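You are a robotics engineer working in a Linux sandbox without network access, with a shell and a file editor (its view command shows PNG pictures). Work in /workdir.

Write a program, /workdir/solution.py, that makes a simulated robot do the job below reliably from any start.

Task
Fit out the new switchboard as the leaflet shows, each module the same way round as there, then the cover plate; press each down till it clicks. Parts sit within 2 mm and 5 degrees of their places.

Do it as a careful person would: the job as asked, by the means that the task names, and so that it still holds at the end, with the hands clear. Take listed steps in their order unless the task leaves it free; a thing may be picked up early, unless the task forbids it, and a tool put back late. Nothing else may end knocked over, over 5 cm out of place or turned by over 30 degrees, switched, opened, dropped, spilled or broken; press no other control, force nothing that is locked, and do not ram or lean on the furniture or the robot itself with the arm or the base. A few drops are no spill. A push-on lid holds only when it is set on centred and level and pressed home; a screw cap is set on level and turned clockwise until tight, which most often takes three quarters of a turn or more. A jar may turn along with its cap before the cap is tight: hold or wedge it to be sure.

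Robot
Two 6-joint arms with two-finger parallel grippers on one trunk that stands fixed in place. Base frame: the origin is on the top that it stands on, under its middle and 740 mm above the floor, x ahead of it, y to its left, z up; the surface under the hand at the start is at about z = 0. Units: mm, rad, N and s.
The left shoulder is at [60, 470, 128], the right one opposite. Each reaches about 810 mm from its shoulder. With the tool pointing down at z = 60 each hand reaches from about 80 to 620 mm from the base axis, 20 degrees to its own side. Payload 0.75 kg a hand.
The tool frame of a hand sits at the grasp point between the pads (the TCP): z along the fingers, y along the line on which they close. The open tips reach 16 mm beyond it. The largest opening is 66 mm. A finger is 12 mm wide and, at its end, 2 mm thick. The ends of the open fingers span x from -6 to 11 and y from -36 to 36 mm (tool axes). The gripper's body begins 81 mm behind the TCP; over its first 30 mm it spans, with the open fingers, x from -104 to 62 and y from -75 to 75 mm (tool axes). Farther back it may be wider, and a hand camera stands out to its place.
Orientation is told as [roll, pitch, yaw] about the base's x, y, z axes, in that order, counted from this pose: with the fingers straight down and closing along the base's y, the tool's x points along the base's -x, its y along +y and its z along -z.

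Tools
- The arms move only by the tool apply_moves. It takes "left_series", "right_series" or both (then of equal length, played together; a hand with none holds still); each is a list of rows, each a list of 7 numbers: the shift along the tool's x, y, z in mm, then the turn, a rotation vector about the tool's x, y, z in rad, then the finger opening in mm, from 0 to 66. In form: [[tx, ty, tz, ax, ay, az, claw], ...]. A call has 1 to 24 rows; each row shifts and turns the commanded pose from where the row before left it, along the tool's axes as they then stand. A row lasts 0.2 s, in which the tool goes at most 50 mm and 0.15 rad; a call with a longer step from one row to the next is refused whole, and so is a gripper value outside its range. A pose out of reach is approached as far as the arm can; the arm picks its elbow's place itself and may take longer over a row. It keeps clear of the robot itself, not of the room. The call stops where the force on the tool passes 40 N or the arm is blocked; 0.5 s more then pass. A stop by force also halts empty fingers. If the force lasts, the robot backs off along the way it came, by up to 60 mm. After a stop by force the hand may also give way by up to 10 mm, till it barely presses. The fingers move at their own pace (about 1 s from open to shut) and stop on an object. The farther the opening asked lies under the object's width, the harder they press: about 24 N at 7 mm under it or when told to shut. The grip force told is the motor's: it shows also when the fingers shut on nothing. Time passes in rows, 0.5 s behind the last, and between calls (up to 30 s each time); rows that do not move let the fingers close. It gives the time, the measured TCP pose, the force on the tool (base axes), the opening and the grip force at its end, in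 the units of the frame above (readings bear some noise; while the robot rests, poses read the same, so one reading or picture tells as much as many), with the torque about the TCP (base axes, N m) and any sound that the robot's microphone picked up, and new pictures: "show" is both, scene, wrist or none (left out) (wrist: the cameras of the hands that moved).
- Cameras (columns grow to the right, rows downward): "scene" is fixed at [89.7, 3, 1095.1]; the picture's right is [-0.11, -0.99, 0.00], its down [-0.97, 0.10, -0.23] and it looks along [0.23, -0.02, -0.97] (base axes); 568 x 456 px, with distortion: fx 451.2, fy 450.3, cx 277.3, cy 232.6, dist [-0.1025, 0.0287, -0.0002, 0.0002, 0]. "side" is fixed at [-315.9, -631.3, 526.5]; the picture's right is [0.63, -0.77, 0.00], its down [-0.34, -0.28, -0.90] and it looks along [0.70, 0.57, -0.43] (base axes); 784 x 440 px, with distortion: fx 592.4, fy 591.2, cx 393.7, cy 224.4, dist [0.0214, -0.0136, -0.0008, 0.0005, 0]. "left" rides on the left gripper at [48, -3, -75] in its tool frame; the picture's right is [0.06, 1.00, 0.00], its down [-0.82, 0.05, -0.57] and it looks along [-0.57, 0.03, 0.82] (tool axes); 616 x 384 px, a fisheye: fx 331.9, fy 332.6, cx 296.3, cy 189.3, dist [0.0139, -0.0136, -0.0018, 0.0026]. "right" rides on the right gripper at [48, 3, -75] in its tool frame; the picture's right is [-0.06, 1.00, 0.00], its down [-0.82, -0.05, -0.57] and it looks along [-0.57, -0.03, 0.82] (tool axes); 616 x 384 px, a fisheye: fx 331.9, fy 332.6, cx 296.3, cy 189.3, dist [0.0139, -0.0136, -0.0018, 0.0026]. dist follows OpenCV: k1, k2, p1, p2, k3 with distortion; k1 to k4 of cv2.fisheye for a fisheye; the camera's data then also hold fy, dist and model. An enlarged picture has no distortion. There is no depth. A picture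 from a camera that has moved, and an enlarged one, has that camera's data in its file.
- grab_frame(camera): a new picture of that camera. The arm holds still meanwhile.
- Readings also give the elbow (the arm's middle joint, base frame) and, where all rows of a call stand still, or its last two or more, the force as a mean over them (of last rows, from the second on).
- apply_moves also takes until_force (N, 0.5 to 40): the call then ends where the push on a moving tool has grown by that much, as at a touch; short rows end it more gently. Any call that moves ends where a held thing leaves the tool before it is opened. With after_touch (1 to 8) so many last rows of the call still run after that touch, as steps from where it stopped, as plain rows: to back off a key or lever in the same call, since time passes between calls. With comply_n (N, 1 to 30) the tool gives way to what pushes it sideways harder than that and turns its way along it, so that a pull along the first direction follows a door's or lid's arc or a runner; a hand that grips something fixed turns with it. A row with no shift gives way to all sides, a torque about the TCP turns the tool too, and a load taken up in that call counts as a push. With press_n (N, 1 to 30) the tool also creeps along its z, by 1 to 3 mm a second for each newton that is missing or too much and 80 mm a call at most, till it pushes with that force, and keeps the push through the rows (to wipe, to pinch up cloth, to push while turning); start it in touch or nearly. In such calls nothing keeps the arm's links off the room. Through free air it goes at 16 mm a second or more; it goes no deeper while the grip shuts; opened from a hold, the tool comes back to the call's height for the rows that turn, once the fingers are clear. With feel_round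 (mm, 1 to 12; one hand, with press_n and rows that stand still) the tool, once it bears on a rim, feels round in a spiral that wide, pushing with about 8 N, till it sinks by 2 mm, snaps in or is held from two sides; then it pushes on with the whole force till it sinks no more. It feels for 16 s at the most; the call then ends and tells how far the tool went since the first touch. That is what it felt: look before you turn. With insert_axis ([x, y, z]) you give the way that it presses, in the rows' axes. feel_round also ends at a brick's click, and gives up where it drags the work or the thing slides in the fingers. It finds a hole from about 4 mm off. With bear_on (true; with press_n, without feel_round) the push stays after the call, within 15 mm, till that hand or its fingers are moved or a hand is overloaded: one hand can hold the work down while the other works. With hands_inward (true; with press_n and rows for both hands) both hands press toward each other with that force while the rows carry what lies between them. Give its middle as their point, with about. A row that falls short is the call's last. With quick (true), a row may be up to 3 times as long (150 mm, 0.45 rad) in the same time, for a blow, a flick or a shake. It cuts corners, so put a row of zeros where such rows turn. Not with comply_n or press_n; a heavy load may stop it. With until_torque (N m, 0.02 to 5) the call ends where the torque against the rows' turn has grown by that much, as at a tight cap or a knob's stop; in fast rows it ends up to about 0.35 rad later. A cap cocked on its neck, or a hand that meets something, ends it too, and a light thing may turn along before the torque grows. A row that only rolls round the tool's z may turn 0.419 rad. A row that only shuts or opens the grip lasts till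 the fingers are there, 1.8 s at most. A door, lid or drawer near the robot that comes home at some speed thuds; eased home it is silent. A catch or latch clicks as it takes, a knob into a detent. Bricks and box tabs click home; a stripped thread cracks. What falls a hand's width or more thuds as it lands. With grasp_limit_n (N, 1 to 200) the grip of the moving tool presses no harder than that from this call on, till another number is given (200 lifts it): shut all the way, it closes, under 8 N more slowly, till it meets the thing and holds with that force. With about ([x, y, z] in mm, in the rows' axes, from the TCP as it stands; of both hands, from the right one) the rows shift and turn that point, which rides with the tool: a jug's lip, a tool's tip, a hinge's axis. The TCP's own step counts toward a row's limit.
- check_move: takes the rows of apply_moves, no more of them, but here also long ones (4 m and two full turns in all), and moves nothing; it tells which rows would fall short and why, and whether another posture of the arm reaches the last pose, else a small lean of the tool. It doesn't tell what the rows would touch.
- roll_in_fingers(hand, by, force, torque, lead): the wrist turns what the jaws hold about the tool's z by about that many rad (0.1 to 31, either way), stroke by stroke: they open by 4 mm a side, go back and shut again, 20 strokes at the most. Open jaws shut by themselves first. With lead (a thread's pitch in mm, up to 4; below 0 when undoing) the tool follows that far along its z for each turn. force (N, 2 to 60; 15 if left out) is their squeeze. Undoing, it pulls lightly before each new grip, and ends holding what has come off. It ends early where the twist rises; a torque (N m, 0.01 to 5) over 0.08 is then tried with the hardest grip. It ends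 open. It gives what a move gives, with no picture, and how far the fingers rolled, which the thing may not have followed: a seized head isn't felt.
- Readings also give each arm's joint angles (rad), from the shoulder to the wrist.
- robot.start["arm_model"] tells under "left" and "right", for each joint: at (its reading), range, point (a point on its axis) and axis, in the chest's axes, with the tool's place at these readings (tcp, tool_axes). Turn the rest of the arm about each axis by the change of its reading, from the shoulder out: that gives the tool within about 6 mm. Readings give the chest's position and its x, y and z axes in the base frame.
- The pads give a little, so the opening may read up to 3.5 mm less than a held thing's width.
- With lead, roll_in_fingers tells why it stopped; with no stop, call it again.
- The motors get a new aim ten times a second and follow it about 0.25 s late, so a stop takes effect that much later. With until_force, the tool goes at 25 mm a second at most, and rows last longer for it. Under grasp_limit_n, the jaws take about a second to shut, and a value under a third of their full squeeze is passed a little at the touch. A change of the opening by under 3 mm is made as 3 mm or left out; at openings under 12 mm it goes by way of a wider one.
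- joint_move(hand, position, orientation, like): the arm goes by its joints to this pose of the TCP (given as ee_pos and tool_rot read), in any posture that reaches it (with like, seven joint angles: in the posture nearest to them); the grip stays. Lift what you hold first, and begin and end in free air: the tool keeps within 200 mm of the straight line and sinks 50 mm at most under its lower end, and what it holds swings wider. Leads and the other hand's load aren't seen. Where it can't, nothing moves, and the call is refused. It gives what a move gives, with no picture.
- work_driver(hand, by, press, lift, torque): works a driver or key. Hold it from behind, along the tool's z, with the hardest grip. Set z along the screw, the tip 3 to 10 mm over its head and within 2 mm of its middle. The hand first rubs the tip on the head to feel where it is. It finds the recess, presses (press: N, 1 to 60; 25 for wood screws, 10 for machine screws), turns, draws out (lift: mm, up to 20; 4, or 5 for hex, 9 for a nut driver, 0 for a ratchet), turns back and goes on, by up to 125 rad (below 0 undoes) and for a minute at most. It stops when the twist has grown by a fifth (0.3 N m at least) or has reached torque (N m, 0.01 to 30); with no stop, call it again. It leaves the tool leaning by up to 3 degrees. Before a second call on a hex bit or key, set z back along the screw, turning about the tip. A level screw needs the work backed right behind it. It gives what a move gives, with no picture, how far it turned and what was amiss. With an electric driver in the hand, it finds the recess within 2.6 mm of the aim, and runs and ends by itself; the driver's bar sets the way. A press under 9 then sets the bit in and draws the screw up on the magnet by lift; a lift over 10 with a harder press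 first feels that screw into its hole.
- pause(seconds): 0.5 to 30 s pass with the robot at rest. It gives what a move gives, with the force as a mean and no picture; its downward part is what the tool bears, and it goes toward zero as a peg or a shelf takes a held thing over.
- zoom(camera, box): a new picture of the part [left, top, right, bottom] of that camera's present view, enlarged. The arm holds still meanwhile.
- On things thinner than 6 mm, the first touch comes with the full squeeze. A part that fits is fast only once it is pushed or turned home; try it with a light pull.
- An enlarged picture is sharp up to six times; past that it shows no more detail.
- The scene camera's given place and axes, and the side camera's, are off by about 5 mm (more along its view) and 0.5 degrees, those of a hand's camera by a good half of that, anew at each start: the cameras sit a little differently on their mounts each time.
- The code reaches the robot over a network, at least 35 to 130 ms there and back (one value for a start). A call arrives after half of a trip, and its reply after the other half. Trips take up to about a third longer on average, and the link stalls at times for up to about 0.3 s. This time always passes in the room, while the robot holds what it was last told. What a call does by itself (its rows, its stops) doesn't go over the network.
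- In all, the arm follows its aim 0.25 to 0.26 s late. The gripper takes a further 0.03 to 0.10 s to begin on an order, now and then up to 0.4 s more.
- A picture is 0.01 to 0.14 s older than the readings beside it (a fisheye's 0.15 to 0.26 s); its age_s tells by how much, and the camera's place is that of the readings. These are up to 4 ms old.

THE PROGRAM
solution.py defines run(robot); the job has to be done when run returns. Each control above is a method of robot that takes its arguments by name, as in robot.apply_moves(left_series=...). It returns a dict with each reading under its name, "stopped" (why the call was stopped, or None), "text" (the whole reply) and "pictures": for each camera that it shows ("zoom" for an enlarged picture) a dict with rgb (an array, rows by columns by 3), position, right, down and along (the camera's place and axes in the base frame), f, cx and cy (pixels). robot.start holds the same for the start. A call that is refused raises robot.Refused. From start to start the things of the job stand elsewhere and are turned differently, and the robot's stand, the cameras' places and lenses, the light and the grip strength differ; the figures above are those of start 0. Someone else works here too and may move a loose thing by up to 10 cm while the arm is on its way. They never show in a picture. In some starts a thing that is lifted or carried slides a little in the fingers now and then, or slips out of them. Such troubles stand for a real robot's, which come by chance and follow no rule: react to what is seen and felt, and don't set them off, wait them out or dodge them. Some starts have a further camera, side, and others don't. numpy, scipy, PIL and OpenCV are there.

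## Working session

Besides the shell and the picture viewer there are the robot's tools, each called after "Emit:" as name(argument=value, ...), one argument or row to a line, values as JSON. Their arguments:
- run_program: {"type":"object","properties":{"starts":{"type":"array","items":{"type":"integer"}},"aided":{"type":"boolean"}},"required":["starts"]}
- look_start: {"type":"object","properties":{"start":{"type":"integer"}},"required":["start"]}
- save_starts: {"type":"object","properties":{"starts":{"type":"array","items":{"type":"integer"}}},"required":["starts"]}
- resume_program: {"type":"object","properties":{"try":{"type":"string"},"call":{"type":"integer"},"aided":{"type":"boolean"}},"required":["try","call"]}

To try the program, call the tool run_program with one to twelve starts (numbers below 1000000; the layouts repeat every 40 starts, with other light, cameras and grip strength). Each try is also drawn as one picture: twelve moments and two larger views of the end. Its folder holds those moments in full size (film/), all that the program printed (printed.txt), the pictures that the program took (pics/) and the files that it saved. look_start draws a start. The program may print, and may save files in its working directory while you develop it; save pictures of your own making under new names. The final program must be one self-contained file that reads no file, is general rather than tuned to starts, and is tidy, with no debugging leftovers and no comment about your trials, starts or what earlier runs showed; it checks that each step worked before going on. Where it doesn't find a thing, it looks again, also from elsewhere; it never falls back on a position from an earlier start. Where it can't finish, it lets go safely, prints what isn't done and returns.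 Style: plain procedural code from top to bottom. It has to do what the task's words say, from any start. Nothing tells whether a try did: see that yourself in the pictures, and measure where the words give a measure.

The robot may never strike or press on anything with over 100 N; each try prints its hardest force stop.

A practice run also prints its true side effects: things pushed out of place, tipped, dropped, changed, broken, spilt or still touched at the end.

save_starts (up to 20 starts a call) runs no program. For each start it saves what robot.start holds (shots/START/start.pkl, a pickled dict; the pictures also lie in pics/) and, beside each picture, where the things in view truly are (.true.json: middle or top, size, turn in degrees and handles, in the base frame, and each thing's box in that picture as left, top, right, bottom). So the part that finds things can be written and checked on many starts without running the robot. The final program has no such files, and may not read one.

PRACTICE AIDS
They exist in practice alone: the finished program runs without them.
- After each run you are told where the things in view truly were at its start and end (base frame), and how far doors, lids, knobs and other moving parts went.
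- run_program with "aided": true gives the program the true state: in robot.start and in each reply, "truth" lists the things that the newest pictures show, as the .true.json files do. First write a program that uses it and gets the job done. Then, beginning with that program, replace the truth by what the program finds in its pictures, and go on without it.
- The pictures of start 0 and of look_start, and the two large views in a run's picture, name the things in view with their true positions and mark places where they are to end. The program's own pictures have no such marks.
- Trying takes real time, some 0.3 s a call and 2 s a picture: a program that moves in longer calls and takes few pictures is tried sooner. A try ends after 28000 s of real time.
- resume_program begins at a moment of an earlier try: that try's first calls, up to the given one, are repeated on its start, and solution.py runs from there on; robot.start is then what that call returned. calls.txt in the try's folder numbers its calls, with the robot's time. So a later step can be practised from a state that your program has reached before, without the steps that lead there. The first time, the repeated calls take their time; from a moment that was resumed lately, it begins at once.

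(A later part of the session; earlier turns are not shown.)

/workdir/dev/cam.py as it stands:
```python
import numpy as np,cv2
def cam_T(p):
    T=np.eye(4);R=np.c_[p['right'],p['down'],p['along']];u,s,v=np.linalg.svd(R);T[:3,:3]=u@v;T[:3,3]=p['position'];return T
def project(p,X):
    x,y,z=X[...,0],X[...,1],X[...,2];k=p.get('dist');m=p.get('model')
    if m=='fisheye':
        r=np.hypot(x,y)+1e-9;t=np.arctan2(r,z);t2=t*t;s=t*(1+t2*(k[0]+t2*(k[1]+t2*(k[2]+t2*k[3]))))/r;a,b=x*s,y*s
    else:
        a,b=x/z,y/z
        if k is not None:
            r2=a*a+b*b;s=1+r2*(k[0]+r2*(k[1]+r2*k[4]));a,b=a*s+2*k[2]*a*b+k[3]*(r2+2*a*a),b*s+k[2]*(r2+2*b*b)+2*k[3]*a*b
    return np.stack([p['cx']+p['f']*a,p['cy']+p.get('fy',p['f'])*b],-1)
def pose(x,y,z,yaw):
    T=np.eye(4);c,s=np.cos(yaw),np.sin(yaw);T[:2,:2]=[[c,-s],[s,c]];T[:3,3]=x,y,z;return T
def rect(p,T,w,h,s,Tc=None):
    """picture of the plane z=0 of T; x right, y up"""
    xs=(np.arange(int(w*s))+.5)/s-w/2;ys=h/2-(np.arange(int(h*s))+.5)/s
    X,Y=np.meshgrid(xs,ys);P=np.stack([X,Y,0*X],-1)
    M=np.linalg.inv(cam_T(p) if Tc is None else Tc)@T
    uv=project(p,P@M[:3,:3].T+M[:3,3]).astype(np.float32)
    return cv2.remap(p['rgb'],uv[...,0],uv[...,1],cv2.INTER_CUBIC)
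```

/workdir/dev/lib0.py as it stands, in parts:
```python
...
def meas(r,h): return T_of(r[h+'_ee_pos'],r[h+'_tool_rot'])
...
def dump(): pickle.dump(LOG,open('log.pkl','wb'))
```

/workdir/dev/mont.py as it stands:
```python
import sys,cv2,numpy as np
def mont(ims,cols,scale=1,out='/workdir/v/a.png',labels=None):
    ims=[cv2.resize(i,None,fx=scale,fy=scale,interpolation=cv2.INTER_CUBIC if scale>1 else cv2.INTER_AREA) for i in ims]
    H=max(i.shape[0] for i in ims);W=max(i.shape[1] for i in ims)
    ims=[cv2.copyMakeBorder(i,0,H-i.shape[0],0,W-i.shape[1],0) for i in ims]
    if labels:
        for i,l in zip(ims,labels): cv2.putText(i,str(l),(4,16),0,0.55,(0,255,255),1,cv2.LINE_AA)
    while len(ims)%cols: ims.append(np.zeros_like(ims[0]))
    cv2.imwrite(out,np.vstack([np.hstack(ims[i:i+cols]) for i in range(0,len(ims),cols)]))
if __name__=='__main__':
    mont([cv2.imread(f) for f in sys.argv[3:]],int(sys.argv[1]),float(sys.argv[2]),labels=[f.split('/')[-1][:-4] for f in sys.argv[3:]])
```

View /workdir/v/b.png

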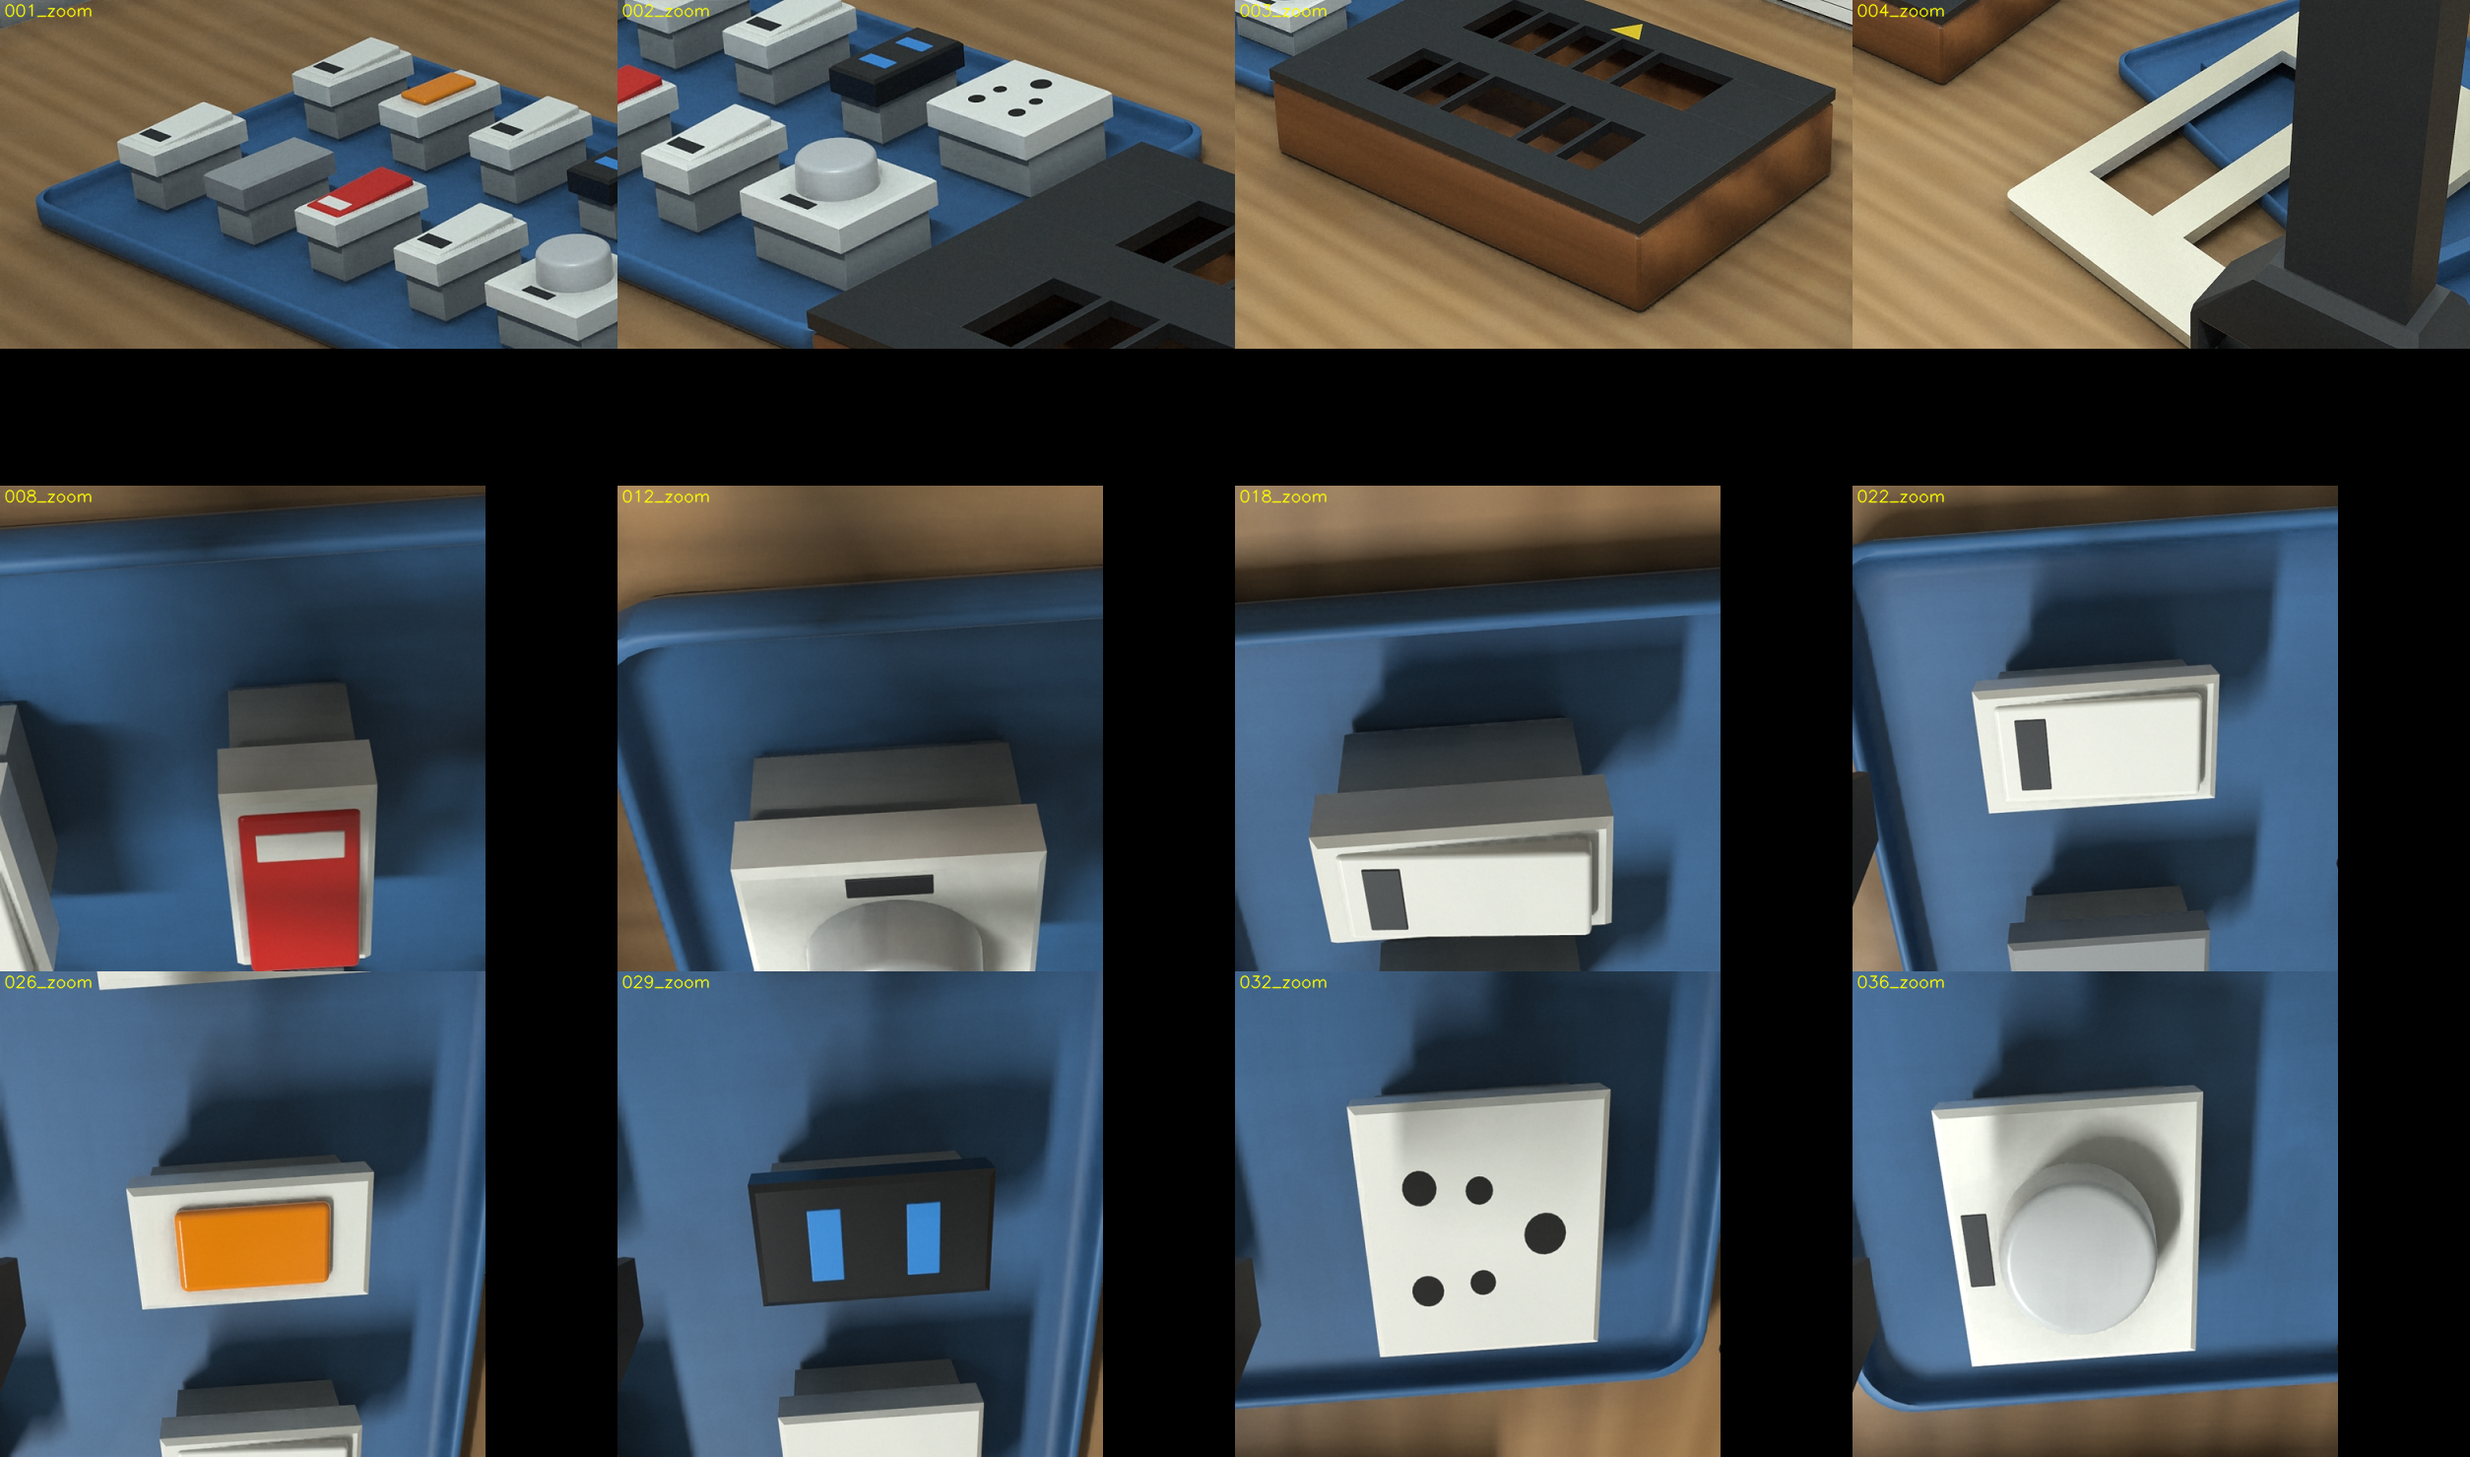

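View /workdir/v/a.png

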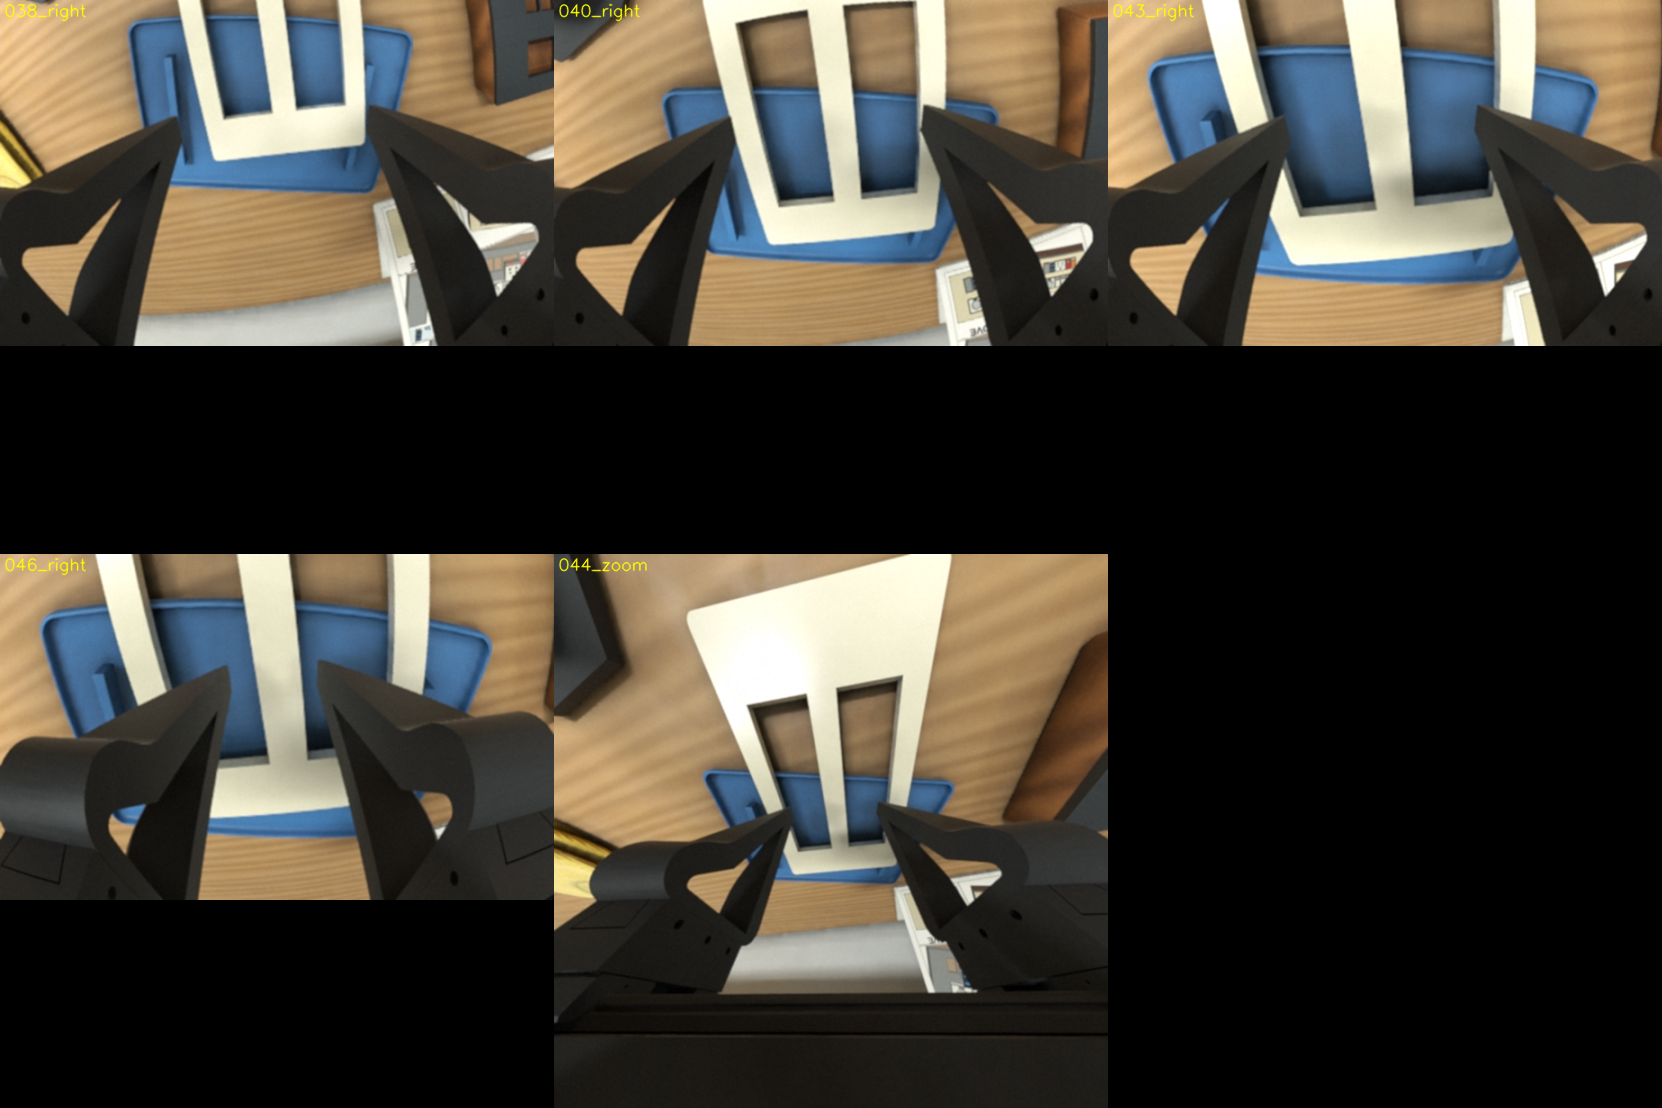

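```bash
cd /workdir
cat > dev/fit0.py <<'E'
import numpy as np,cv2
from scipy.spatial.transform import Rotation as Rot
from scipy.optimize import least_squares
from cam import *
def seg(a,b,step=1.5,trim=1.0):
    a,b=np.array(a,float),np.array(b,float);L=np.linalg.norm(b-a);return a,b
def ring(x0,x1,y0,y1,z,z1=None):
    z1=z if z1 is None else z1
    c=[(x0,y0,z),(x1,y0,z),(x1,y1,z1),(x0,y1,z1)];return [(c[i],c[(i+1)%4]) for i in range(4)]
def posts(w,l,z0,z1): return [((x,y,z0),(x,y,z1)) for x in(-w,w) for y in(-l,l)]
def samples(segs,n=12):
    S=np.array(segs,float);t=np.linspace(0.12,0.88,n)
    P=S[:,None,0]+(S[:,None,1]-S[:,None,0])*t[None,:,None];D=S[:,1]-S[:,0];D/=np.linalg.norm(D,axis=1)[:,None]
    return P.reshape(-1,3),np.repeat(D,n,0),np.repeat(np.arange(len(S)),n)
def hidden(P,eye,solids,m=0.15):
    d=eye-P;out=np.zeros(len(P),bool)
    for lo,hi in solids:
        a=(np.array(lo)+m-P)/(d+1e-12);b=(np.array(hi)-m-P)/(d+1e-12)
        t0=np.minimum(a,b).max(1);t1=np.maximum(a,b).min(1);out|=(t1>np.maximum(t0,0))&(t0<1)
    return out
def tf(T,P): return P@T[:3,:3].T+T[:3,3]
def delta(v):
    T=np.eye(4);T[:3,:3]=Rot.from_rotvec(v[3:6]).as_matrix();T[:3,3]=v[:3];return T
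def measure(p,T,P,D,R):
    uv=project(p,tf(T,P));t=project(p,tf(T,P+0.1*D))-uv;t/=np.linalg.norm(t,axis=1)[:,None];n=np.c_[t[:,1],-t[:,0]]
    s=np.arange(-R-1,R+1.01,0.5);im=p['rgb'].astype(np.float32);pr=0
    for k in(-2,-1,0,1,2):
        q=(uv[:,None]+n[:,None]*s[None,:,None]+k*t[:,None]).astype(np.float32);pr=pr+cv2.remap(im,q[...,0],q[...,1],cv2.INTER_LINEAR)/5
    g=np.linalg.norm(pr[:,3:]-pr[:,:-3],axis=2);sm=(s[3:]+s[:-3])/2
    i=np.clip((g*np.exp(-.5*(sm/R)**2)).argmax(1),1,len(sm)-2);a=np.arange(len(P));l,c,r=g[a,i-1],g[a,i],g[a,i+1]
    off=sm[i]+0.5*np.clip(0.5*(l-r)/np.minimum(l-2*c+r,-1e-6),-1,1)
    h,w=im.shape[:2];ok=(c>6)&(c>=l)&(c>=r)&(uv[:,0]>5)&(uv[:,1]>5)&(uv[:,0]<w-5)&(uv[:,1]<h-5)
    return uv+n*off[:,None],n,ok
E
cat > /tmp/a.py <<'E'
import sys;sys.path.insert(0,'dev')
from lib0 import *;from fit0 import *;from mont import mont
L=pickle.load(open('runs/006_start0/log.pkl','rb'))
Z=[e[1]['pictures']['zoom'] for e in L[1:] if 'zoom' in e[1].get('pictures',{})]
print({k:v for k,v in Z[4].items() if k!='rgb'})
# hand-picked corners in the close-ups (montage px at 0.8): body bottom, cap bottom, cap top
V=[(4,(0,493),[((232,699),(-1,-1,'b')),((351,691),(1,-1,'b')),((221,760),(-1,-1,'c')),((375,750),(1,-1,'c')),((222,806),(-1,-1,'t')),((383,796),(1,-1,'t')),((241,977),(-1,1,'t')),((377,968),(1,1,'t'))],0),
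(6,(1254,493),[((1365,745),(1,-1,'b')),((1595,728),(1,1,'b')),((1335,806),(1,-1,'c')),((1629,786),(1,1,'c')),((1329,850),(1,-1,'t')),((1638,828),(1,1,'t')),((1352,957),(-1,-1,'t')),((1636,937),(-1,1,'t'))],1)]
def shape(s,wide=0):
    cw,cl,bw,bl,hc,ht=s;cw+=wide*11.75;bw+=wide*11.75
    segs=ring(-cw,cw,-cl,cl,ht)+ring(-cw,cw,-cl,cl,hc)+posts(cw,cl,hc,ht)+ring(-bw,bw,-bl,bl,0)+posts(bw,bl,0,hc)
    return segs,[((-cw,-cl,hc),(cw,cl,ht)),((-bw,-bl,0),(bw,bl,hc))]
s0=np.array([11.5,22,9.5,18.5,18,28.]);Ts=[]
for i,o,pts,_ in V:
    p=Z[i];uv=np.array([(np.array(a)-o+.5)/.8-.5 for a,b in pts])
    best=None
    for fx in(1,-1):
        X=np.array([[fx*b[0]*(s0[2] if b[2]=='b' else s0[0]),b[1]*(s0[3] if b[2]=='b' else s0[1]),{'b':0,'c':18,'t':28}[b[2]]] for a,b in pts],float)
        ok,r,t,e=cv2.solvePnPGeneric(X,uv,np.array([[p['f'],0,p['cx']],[0,p['f'],p['cy']],[0,0,1]]),None,flags=cv2.SOLVEPNP_SQPNP)
        if best is None or e[0][0]<best[0]: best=(e[0][0],delta(np.r_[t[0].ravel(),r[0].ravel()]))
    print(best[0]);Ts.append(best[1])
views=[Z[4],Z[6]];wide=[0,0]
s=s0.copy()
for R in(6,4,3,2):
    obs=[]
    for p,T,w in zip(views,Ts,wide):
        segs,sol=shape(s,w);P,D,G=samples(segs);q,n,ok=measure(p,T,P,D,R);ok&=~hidden(P,np.linalg.inv(T)[:3,3],sol);obs.append((q,n,ok))
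    def res(v):
        ss=v[:6].copy();o=[[(ss[1]-22)*100,(ss[5]-28)*1]]
        for k,(p,T,w) in enumerate(zip(views,Ts,wide)):
            P,D,G=samples(shape(ss,w)[0]);q,n,ok=obs[k];o.append(((project(p,tf(T@delta(v[6+6*k:]),P))-q)*n).sum(1)[ok])
        return np.concatenate(o)
    r=least_squares(res,np.r_[s,np.zeros(6*len(views))],loss='cauchy',f_scale=0.7);s=r.x[:6];Ts=[T@delta(r.x[6+6*k:]) for k,T in enumerate(Ts)]
    print(s,np.median(abs(r.fun)))
ims=[]
for p,T,w,(q,n,ok) in zip(views,Ts,wide,obs):
    im=p['rgb'][:,:,::-1].copy();P,D,G=samples(shape(s,w)[0])
    for u in project(p,tf(T,P))[ok]: cv2.circle(im,tuple(np.round(u).astype(int)),1,(0,255,0),-1)
    ims.append(im);W=cam_T(p)@T;print(W[:3,3],np.degrees(Rot.from_matrix(W[:3,:3]).as_euler('xyz')))
mont(ims,2)
E
python3 /tmp/a.py
```

```text
{'position': array([198.9, 290.6, 124.1]), 'right': array([-0.06,  1.  , -0.  ]), 'down': array([0.81, 0.05, 0.58]), 'along': array([ 0.58,  0.03, -0.81]), 'f': 1208.4, 'cx': 293.0, 'cy': 149.1, 'age_s': 0.217}
3.0183724086468806
3.9229573354583844
[11.76 22.   10.   19.03 16.52 25.51] 0.08389361685876129
[11.67 22.    9.93 19.05 16.44 25.4 ] 0.07057113777726856
[11.54 22.    9.82 19.03 16.32 25.21] 0.06020456946220313
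[11.53 22.    9.82 19.03 16.32 25.2 ] 0.0551731631016015
[320.4  308.09   1.39] [ -2.88  -1.2  -82.62]
[328.16 397.48   9.05] [ -1.47  -3.55 -82.64]
```

View /workdir/v/a.png

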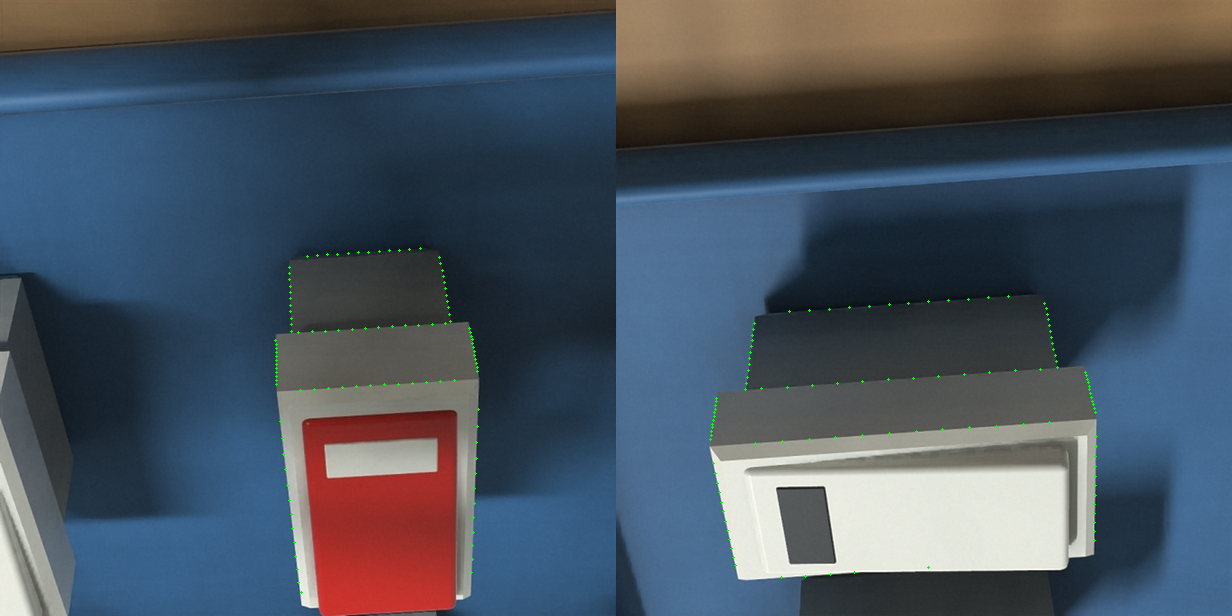

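```bash
cd /workdir; cat > /tmp/a.py <<'E'
import sys;sys.path.insert(0,'dev')
from lib0 import *;from fit0 import *;from mont import mont
L=pickle.load(open('runs/006_start0/log.pkl','rb'))
Z=[e[1]['pictures']['zoom'] for e in L[1:] if 'zoom' in e[1].get('pictures',{})]
def shape(wide=0):
    cw,cl,bw,bl=11.5+wide*11.75,22,9.8+wide*11.75,19
    segs=ring(-cw,cw,-cl,cl,8.9)+ring(-cw,cw,-cl,cl,0)+posts(cw,cl,0,8.9)+ring(-bw,bw,-bl,bl,-16.3)+posts(bw,bl,-16.3,0)
    return segs,[((-cw,-cl,0),(cw,cl,8.9)),((-bw,-bl,-16.3),(bw,bl,0)),((-cw+1.2,-cl+1.2,0),(cw-1.2,cl-1.2,10))]
C={7:((1881,493),[(2003,702),(2253,684),(2249,809),(2020,825)],0),8:((0,986),[(129,1207),(379,1189),(374,1313),(145,1329)],0),9:((627,986),[(760,1202),(1010,1184),(1005,1309),(776,1326)],0),10:((1254,986),[(1368,1123),(1635,1105),(1622,1361),(1402,1377)],1),11:((1881,986),[(1962,1127),(2236,1108),(2229,1371),(2003,1387)],1),6:((1254,493),[(1329,850),(1638,828),(1636,937),(1352,957)],0)}
ims=[];TT={}
for i,(o,c,w) in C.items():
    p=Z[i];uv=(np.array(c)-o+.5)/.8-.5;cw=11.5+11.75*w
    X=np.array([[-cw,-22,8.9],[-cw,22,8.9],[cw,22,8.9],[cw,-22,8.9]])
    ok,r,t=cv2.solvePnP(X,uv,np.array([[p['f'],0,p['cx']],[0,p['f'],p['cy']],[0,0,1]]),None,flags=cv2.SOLVEPNP_IPPE);T=delta(np.r_[t.ravel(),r.ravel()])
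    segs,sol=shape(w);P,D,G=samples(segs)
    for R in(4,3,2):
        q,n,ok=measure(p,T,P,D,R);ok&=~hidden(P,np.linalg.inv(T)[:3,3],sol)
        r=least_squares(lambda v:((project(p,tf(T@delta(v),P))-q)*n).sum(1)[ok],np.zeros(6),loss='cauchy',f_scale=.5);T=T@delta(r.x)
    W=cam_T(p)@T;print(i,np.median(abs(r.fun)),W[:3,3],np.degrees(Rot.from_matrix(W[:3,:3]).as_euler('xyz')),'eye',np.linalg.inv(T)[:3,3]);TT[i]=T
    im=rect(p,T@pose(0,0,10,0),50,50,8,Tc=np.eye(4))[:,:,::-1].copy()
    for k in range(-25,26,5):
        cv2.line(im,(int(200+8*k),0),(int(200+8*k),400),(0,200,0) if k else (0,0,255),1);cv2.line(im,(0,int(200+8*k)),(400,int(200+8*k)),(0,200,0) if k else (0,0,255),1)
    raw=rect(p,T@pose(0,0,10,0),50,50,8,Tc=np.eye(4)).astype(int)
    m={8:raw[...,0]-raw[...,2]>100,9:raw[...,2]>130}.get(i,raw.max(2)<135).astype(np.uint8);m[:28]=0;m[-28:]=0;k=int(200-8*(cw-1.5));m[:,:k]=0;m[:,-k:]=0
    nn,lab,st,ce=cv2.connectedComponentsWithStats(m)
    for s_,c_ in zip(st[1:],ce[1:]):
        if s_[4]>200: print('   x',s_[0]/8-25,(s_[0]+s_[2])/8-25,'y',25-(s_[1]+s_[3])/8,25-s_[1]/8,'c',(c_[0]+.5)/8-25,25-(c_[1]+.5)/8,'r',np.sqrt(s_[4]/np.pi)/8)
    ims.append(im)
mont(ims,3)
pickle.dump(TT,open('/tmp/TT.pkl','wb'))
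E
python3 /tmp/a.py
```

```text
7 0.07545496451000006 [322.19 404.18  36.13] [137.09 -12.08  13.3 ] eye [  29.14   51.61 -115.63]
   x -10.0 10.0 y 10.375 21.5 c 0.0023092863163824973 15.939045377915145 r 8.414514561637345
   x -10.0 10.0 y -11.375 -9.375 c 2.416194581280788 -10.711761083743845 r 2.246819051725362
   x -10.0 10.0 y -21.5 -13.375 c 0.20348733272039965 -17.671333895188475 r 6.977570623806334
8 0.01729299771305276 [417.06 392.26  96.94] [117.35 -60.15  62.25] eye [ 53.96  19.9  -27.81]
9 nan [392.5  304.8  135.84] [140.54 -55.94  48.72] eye [21.11 22.16  2.83]
   x -10.0 3.5 y 10.125 21.5 c -4.8805495775546 16.467848318189063 r 5.585637155954825
10 nan [409.88 223.26 123.43] [ 91.06 -46.95 148.88] eye [28.75 23.27  9.98]
   x -21.75 21.75 y -21.5 21.5 c 0.06444508541048677 -0.10584022195738285 r 24.25758932281892
11 0.038162738153807566 [356.28 140.28 -63.04] [121.66  24.01  -5.54] eye [-119.11  114.4  -171.91]
   x 16.25 21.75 y 19.875 21.5 c 19.006397637795274 21.098425196850393 r 1.1239627933307754
   x 8.625 19.5 y -21.5 -6.625 c 14.867957179652286 -18.055899871217 r 2.7792064212520353
6 4.6205261838849765e-12 [328.27 399.77  45.37] [176.67  70.6    4.72] eye [ -76.21 -114.17  -35.73]
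   x -10.0 10.0 y -10.0 21.5 c -2.1777621339340563 10.604769096866681 r 11.019539372729902
   x -7.0 3.0 y -19.875 3.375 c -1.9081537170882825 -8.429255937016002 r 6.207688023421052
   x -5.375 10.0 y -21.5 -4.375 c 4.129950495049506 -11.347617574257427 r 2.004660149020366
   x -1.625 10.0 y -21.5 -9.75 c 6.115334169708028 -17.58123289233577 r 4.669499673796933
numpy/_core/fromnumeric.py:3860: RuntimeWarning: Mean of empty slice.
  return _methods._mean(a, axis=axis, dtype=dtype,
numpy/_core/_methods.py:144: RuntimeWarning: invalid value encountered in scalar divide
  ret = ret.dtype.type(ret / rcount)
```

View /workdir/v/a.png

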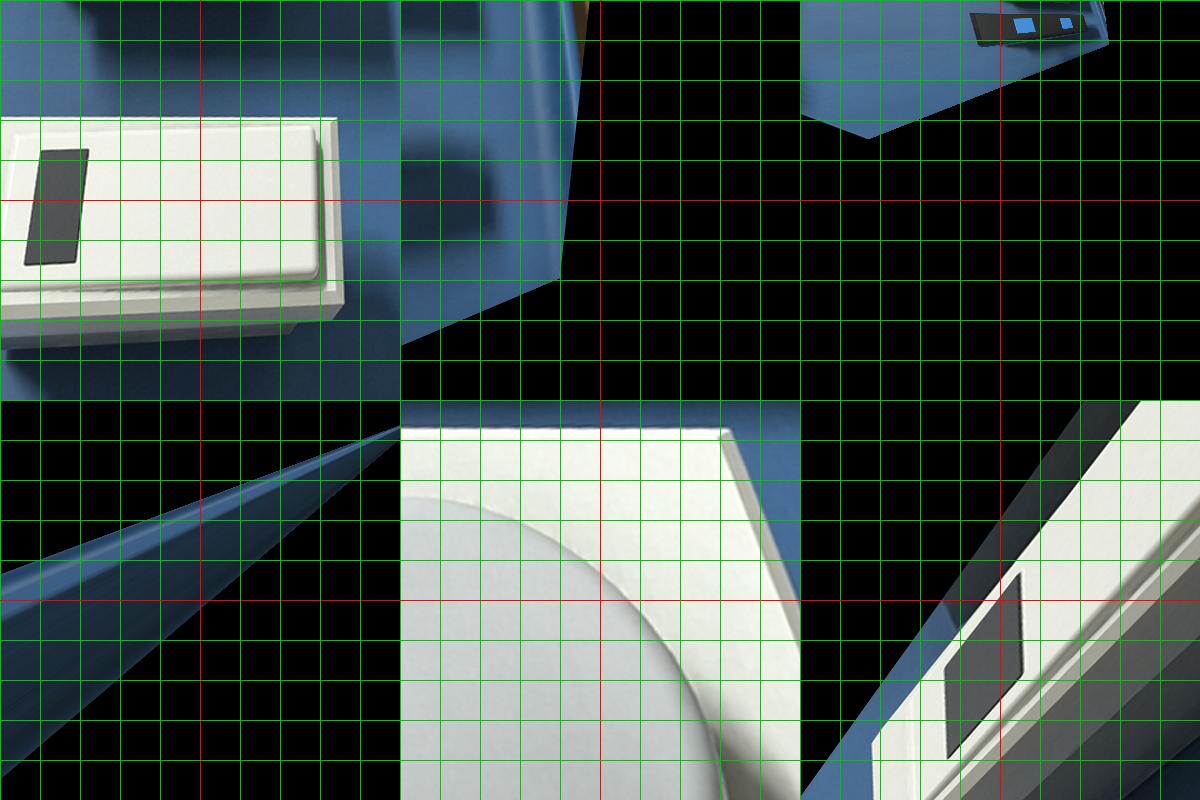

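```bash
cd /workdir; sed -i 's/cv2.SOLVEPNP_IPPE/cv2.SOLVEPNP_SQPNP/; s/uv=(np.array(c)-o+.5)/uv=np.ascontiguousarray(np.array(c)-o+.5)/' /tmp/a.py; python3 /tmp/a.py 2>&1 | grep -v nix
```

```text
7 0.12246440301248457 [320.45 398.23  21.31] [ -2.16  -3.18 -82.95] eye [-39.02  -3.89 140.42]
   x -10.0 7.625 y -5.75 19.75 c -5.598298626019751 14.218307213396308 r 3.4034534963632175
   x -6.25 7.0 y -15.0 -9.375 c 0.37778189910979165 -12.187420517168292 r 4.844110539831984
8 0.16220434478218243 [409.42 351.75  22.05] [ -2.31  -3.18 -83.11] eye [-40.85  -5.71 139.21]
   x -7.0 8.0 y -14.0 14.0 c 0.5574758235116342 0.026622469023873663 r 11.474359532138184
9 0.10302742040348122 [414.59 246.78  22.82] [ -2.93  -2.66 -83.3 ] eye [-41.04  -8.18 139.  ]
   x -6.5 6.75 y 6.0 12.0 c 0.125 9.0 r 5.028492973419061
   x -6.5 6.75 y -12.125 -6.0 c 0.139205100644908 -9.022046609341409 r 5.044786429452528
10 0.1706879881663621 [418.08 187.9   23.42] [ -3.07  -2.28 -83.54] eye [-40.53  -7.43 138.3 ]
   x -3.75 3.875 y 7.25 14.875 c 0.04298486932599843 11.03619325997249 r 3.8030521234234995
   x -10.875 -6.0 y -3.125 1.75 c -8.462669204737733 -0.6665609137055846 r 2.424620735384585
   x 6.125 11.0 y -3.125 1.75 c 8.543081494057724 -0.6924872665534814 r 2.4205146854688566
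   x -12.5 -6.375 y -14.25 -8.125 c -9.471584699453551 -11.185177595628417 r 3.016897961162718
   x 6.5 12.625 y -14.25 -8.125 c 9.526070252469815 -11.200054884742045 r 3.010296425984456
11 0.17544588353056945 [331.84 185.08  23.64] [ -2.73  -1.82 -83.23] eye [-39.6   -0.73 134.61]
   x -18.375 7.75 y -8.375 18.375 c -10.238054490690033 8.396435172508216 r 8.52374515817139
   x -6.5 6.625 y -19.75 -15.25 c 0.03853113903305072 -17.441733815897294 r 4.267120833548911
6 0.08015437279430657 [328.44 398.59  25.36] [ -1.47  -3.59 -82.63] eye [-110.43    4.65  108.83]
   x -10.0 7.875 y -18.0 19.75 c -6.809713879228582 8.802797976604488 r 5.609183792003883
   x -5.375 8.25 y -15.125 -9.5 c 1.4113445378151255 -12.30969012605042 r 4.865624089972368
```

```bash
cd /workdir
cat > /tmp/a.py <<'E'
import sys;sys.path.insert(0,'dev')
from lib0 import *;from fit0 import *;from mont import mont
# mean finger picture over the starts, and the tips' spread
L=pickle.load(open('runs/005_start0/log.pkl','rb'))
P={e[0]:e[1] for e in L[1:] if len(e)==2}
ims=[]
for t,(x0,x1) in (('g66',(110,240)),('g66',(380,510)),('g22',(190,320)),('g0',(245,375))):
    im=P[t]['pictures']['left']['rgb'][100:230,x0:x1,::-1];im=(255*(im/255.)**0.55).astype(np.uint8)
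    im=cv2.resize(im,None,fx=4,fy=4,interpolation=cv2.INTER_CUBIC)
    for k in range(0,130,10):
        cv2.putText(im,str(x0+k),(4*k,10),0,0.33,(0,0,255));cv2.putText(im,str(100+k),(0,4*k+4),0,0.33,(0,0,255))
        for j in range(0,130,10): cv2.circle(im,(4*k+2,4*j+2),1,(0,255,0),-1)
    ims.append(im)
    r=P[t];print(t,(np.linalg.inv(meas(r,'left'))@cam_T(r['pictures']['left'])).round(3)[:3].ravel())
mont(ims,4,0.9)
for s in range(0,40,8):
    r=pickle.load(open(f'shots/{s}/start.pkl','rb'))
    for h in('left','right'): print(s,h,(np.linalg.inv(meas(r,h))@cam_T(r['pictures'][h]))[:3].ravel(),r['pictures'][h]['cx'],r['pictures'][h]['dist'])
E
python3 /tmp/a.py
```

```text
Traceback (most recent call last):
  File "/tmp/a.py", line 14, in <module>
    r=P[t];print(t,(np.linalg.inv(meas(r,'left'))@cam_T(r['pictures']['left'])).round(3)[:3].ravel())
                                  ~~~~^^^^^^^^^^
  File "/workdir/dev/lib0.py", line 8, in meas
    def meas(r,h): return T_of(r[h+'_ee_pos'],r[h+'_tool_rot'])
                               ~^^^^^^^^^^^^^
KeyError: 'left_ee_pos'
```

View /workdir/v/a.png

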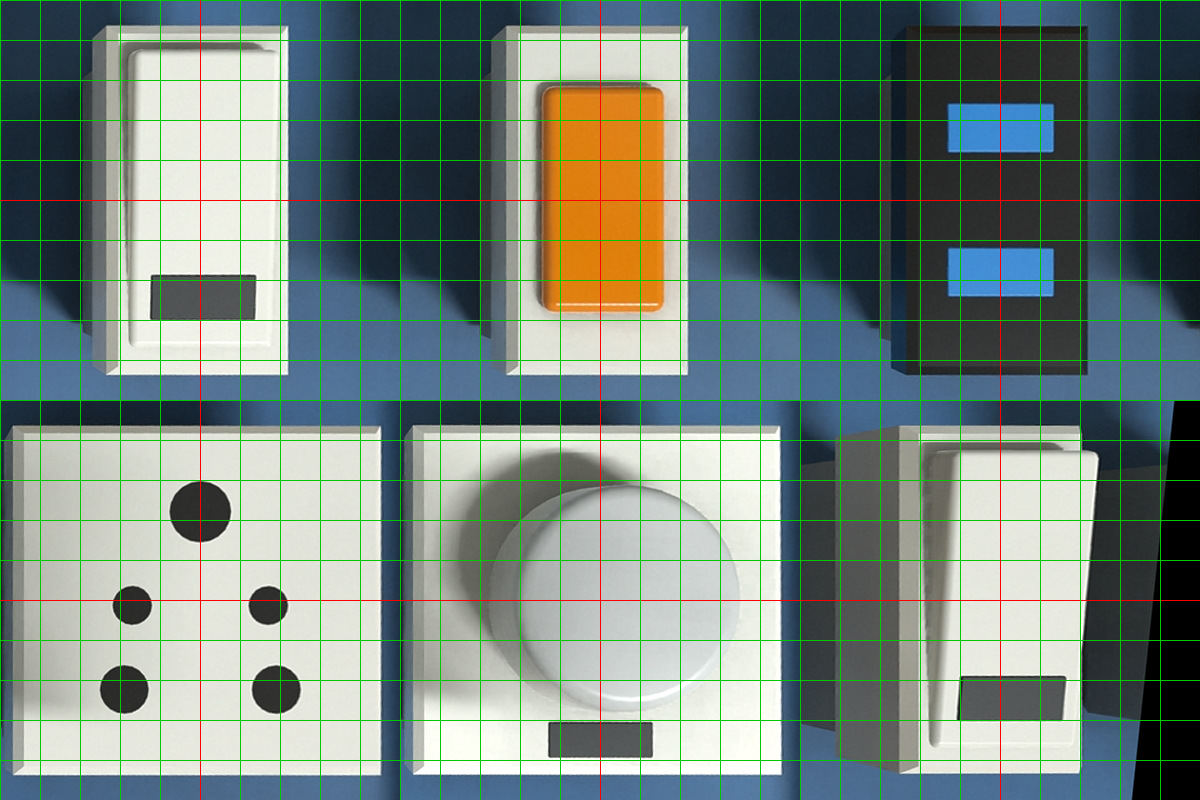

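```bash
cd /workdir; sed -i 's/^    r=P\[t\];print.*$//' /tmp/a.py; python3 /tmp/a.py
```

```text
0 left [  0.06  -0.82  -0.57  46.65   1.     0.05   0.03  -2.82   0.    -0.57   0.82 -75.25] 296.3 [ 0.01 -0.01 -0.    0.  ]
0 right [ -0.06  -0.82  -0.57  48.46   1.    -0.05  -0.04   2.64   0.    -0.57   0.82 -75.72] 296.3 [ 0.01 -0.01 -0.    0.  ]
8 left [  0.06  -0.82  -0.57  48.05   1.     0.05   0.03  -3.67   0.    -0.57   0.82 -75.13] 296.3 [ 0.01 -0.01 -0.    0.  ]
8 right [ -0.06  -0.82  -0.57  47.36   1.    -0.05  -0.04   3.93   0.    -0.58   0.82 -75.55] 296.3 [ 0.01 -0.01 -0.    0.  ]
16 left [  0.06  -0.82  -0.57  47.97   1.     0.05   0.03  -3.82   0.    -0.57   0.82 -75.11] 296.3 [ 0.01 -0.01 -0.    0.  ]
16 right [ -0.06  -0.82  -0.57  47.26   1.    -0.05  -0.03   4.19  -0.    -0.57   0.82 -75.86] 296.3 [ 0.01 -0.01 -0.    0.  ]
24 left [  0.06  -0.82  -0.57  47.43   1.     0.05   0.03  -3.62   0.    -0.57   0.82 -75.2 ] 296.3 [ 0.01 -0.01 -0.    0.  ]
24 right [ -0.06  -0.82  -0.57  47.97   1.    -0.05  -0.03   3.95   0.    -0.58   0.82 -75.83] 296.3 [ 0.01 -0.01 -0.    0.  ]
32 left [  0.06  -0.82  -0.57  47.9    1.     0.05   0.03  -3.57   0.    -0.58   0.82 -75.16] 296.3 [ 0.01 -0.01 -0.    0.  ]
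32 right [ -0.06  -0.82  -0.58  47.36   1.    -0.05  -0.03   3.87  -0.    -0.58   0.82 -75.86] 296.3 [ 0.01 -0.01 -0.    0.  ]
```

View /workdir/v/a.png

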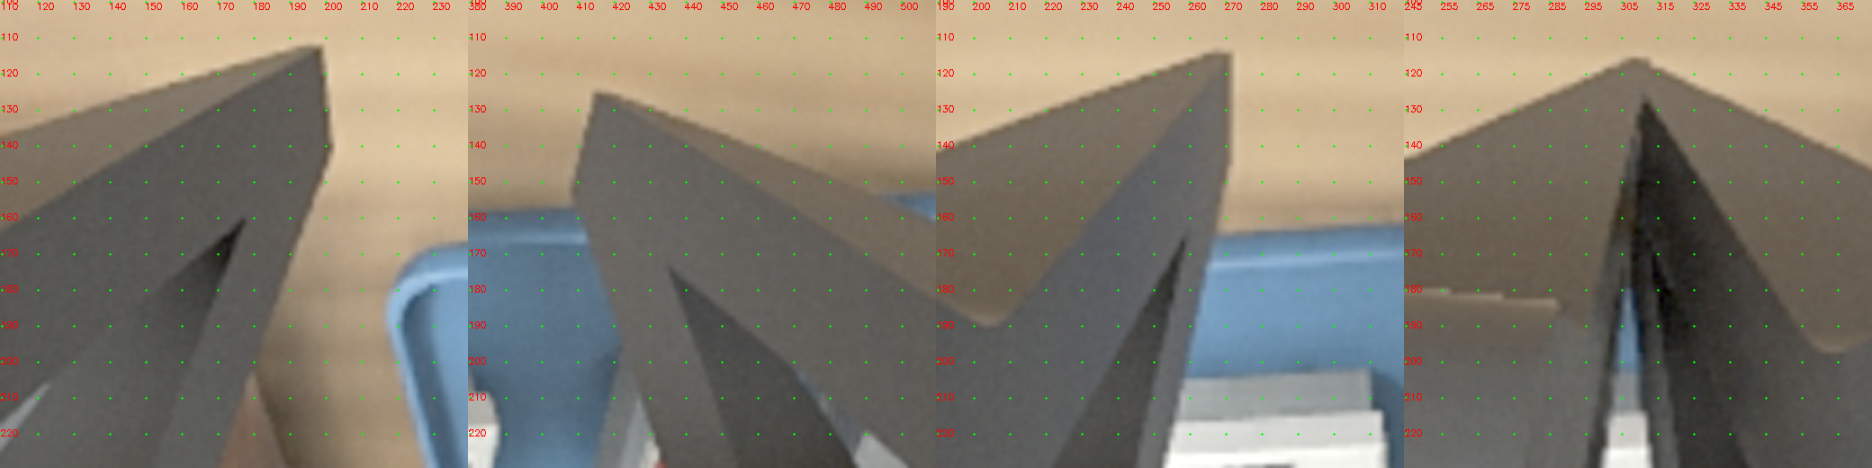

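```bash
cd /workdir; cat > /tmp/a.py <<'E'
import sys;sys.path.insert(0,'dev')
from lib0 import *;from fit0 import *;from mont import mont
ims=[]
for h in('left','right'):
    A=[];M=[]
    for s in range(40):
        r=pickle.load(open(f'shots/{s}/start.pkl','rb'));g=r['pictures'][h]['rgb'].astype(np.float32).max(2)
        A.append(g<70);M.append(np.linalg.inv(meas(r,h))@cam_T(r['pictures'][h]))
    M=np.array(M);print(h,M[:,:3,3].mean(0),M[:,:3,3].std(0));R=Rot.from_matrix(M[:,:3,:3]);print(R.mean().as_rotvec().round(4).tolist(),np.degrees((R.mean().inv()*R).as_rotvec()).std(0))
    ims.append(cv2.cvtColor((np.mean(A,0)*255).astype(np.uint8),cv2.COLOR_GRAY2BGR))
mont(ims,2,1.3)
E
python3 /tmp/a.py
```

```text
left [ 47.54  -3.04 -75.21] [0.57 0.62 0.21]
[-0.49, -0.4616, 1.4593] [0.06 0.06 0.06]
right [ 47.64   3.09 -75.73] [0.74 0.79 0.13]
[-0.4691, -0.498, 1.5744] [0.06 0.06 0.07]
```

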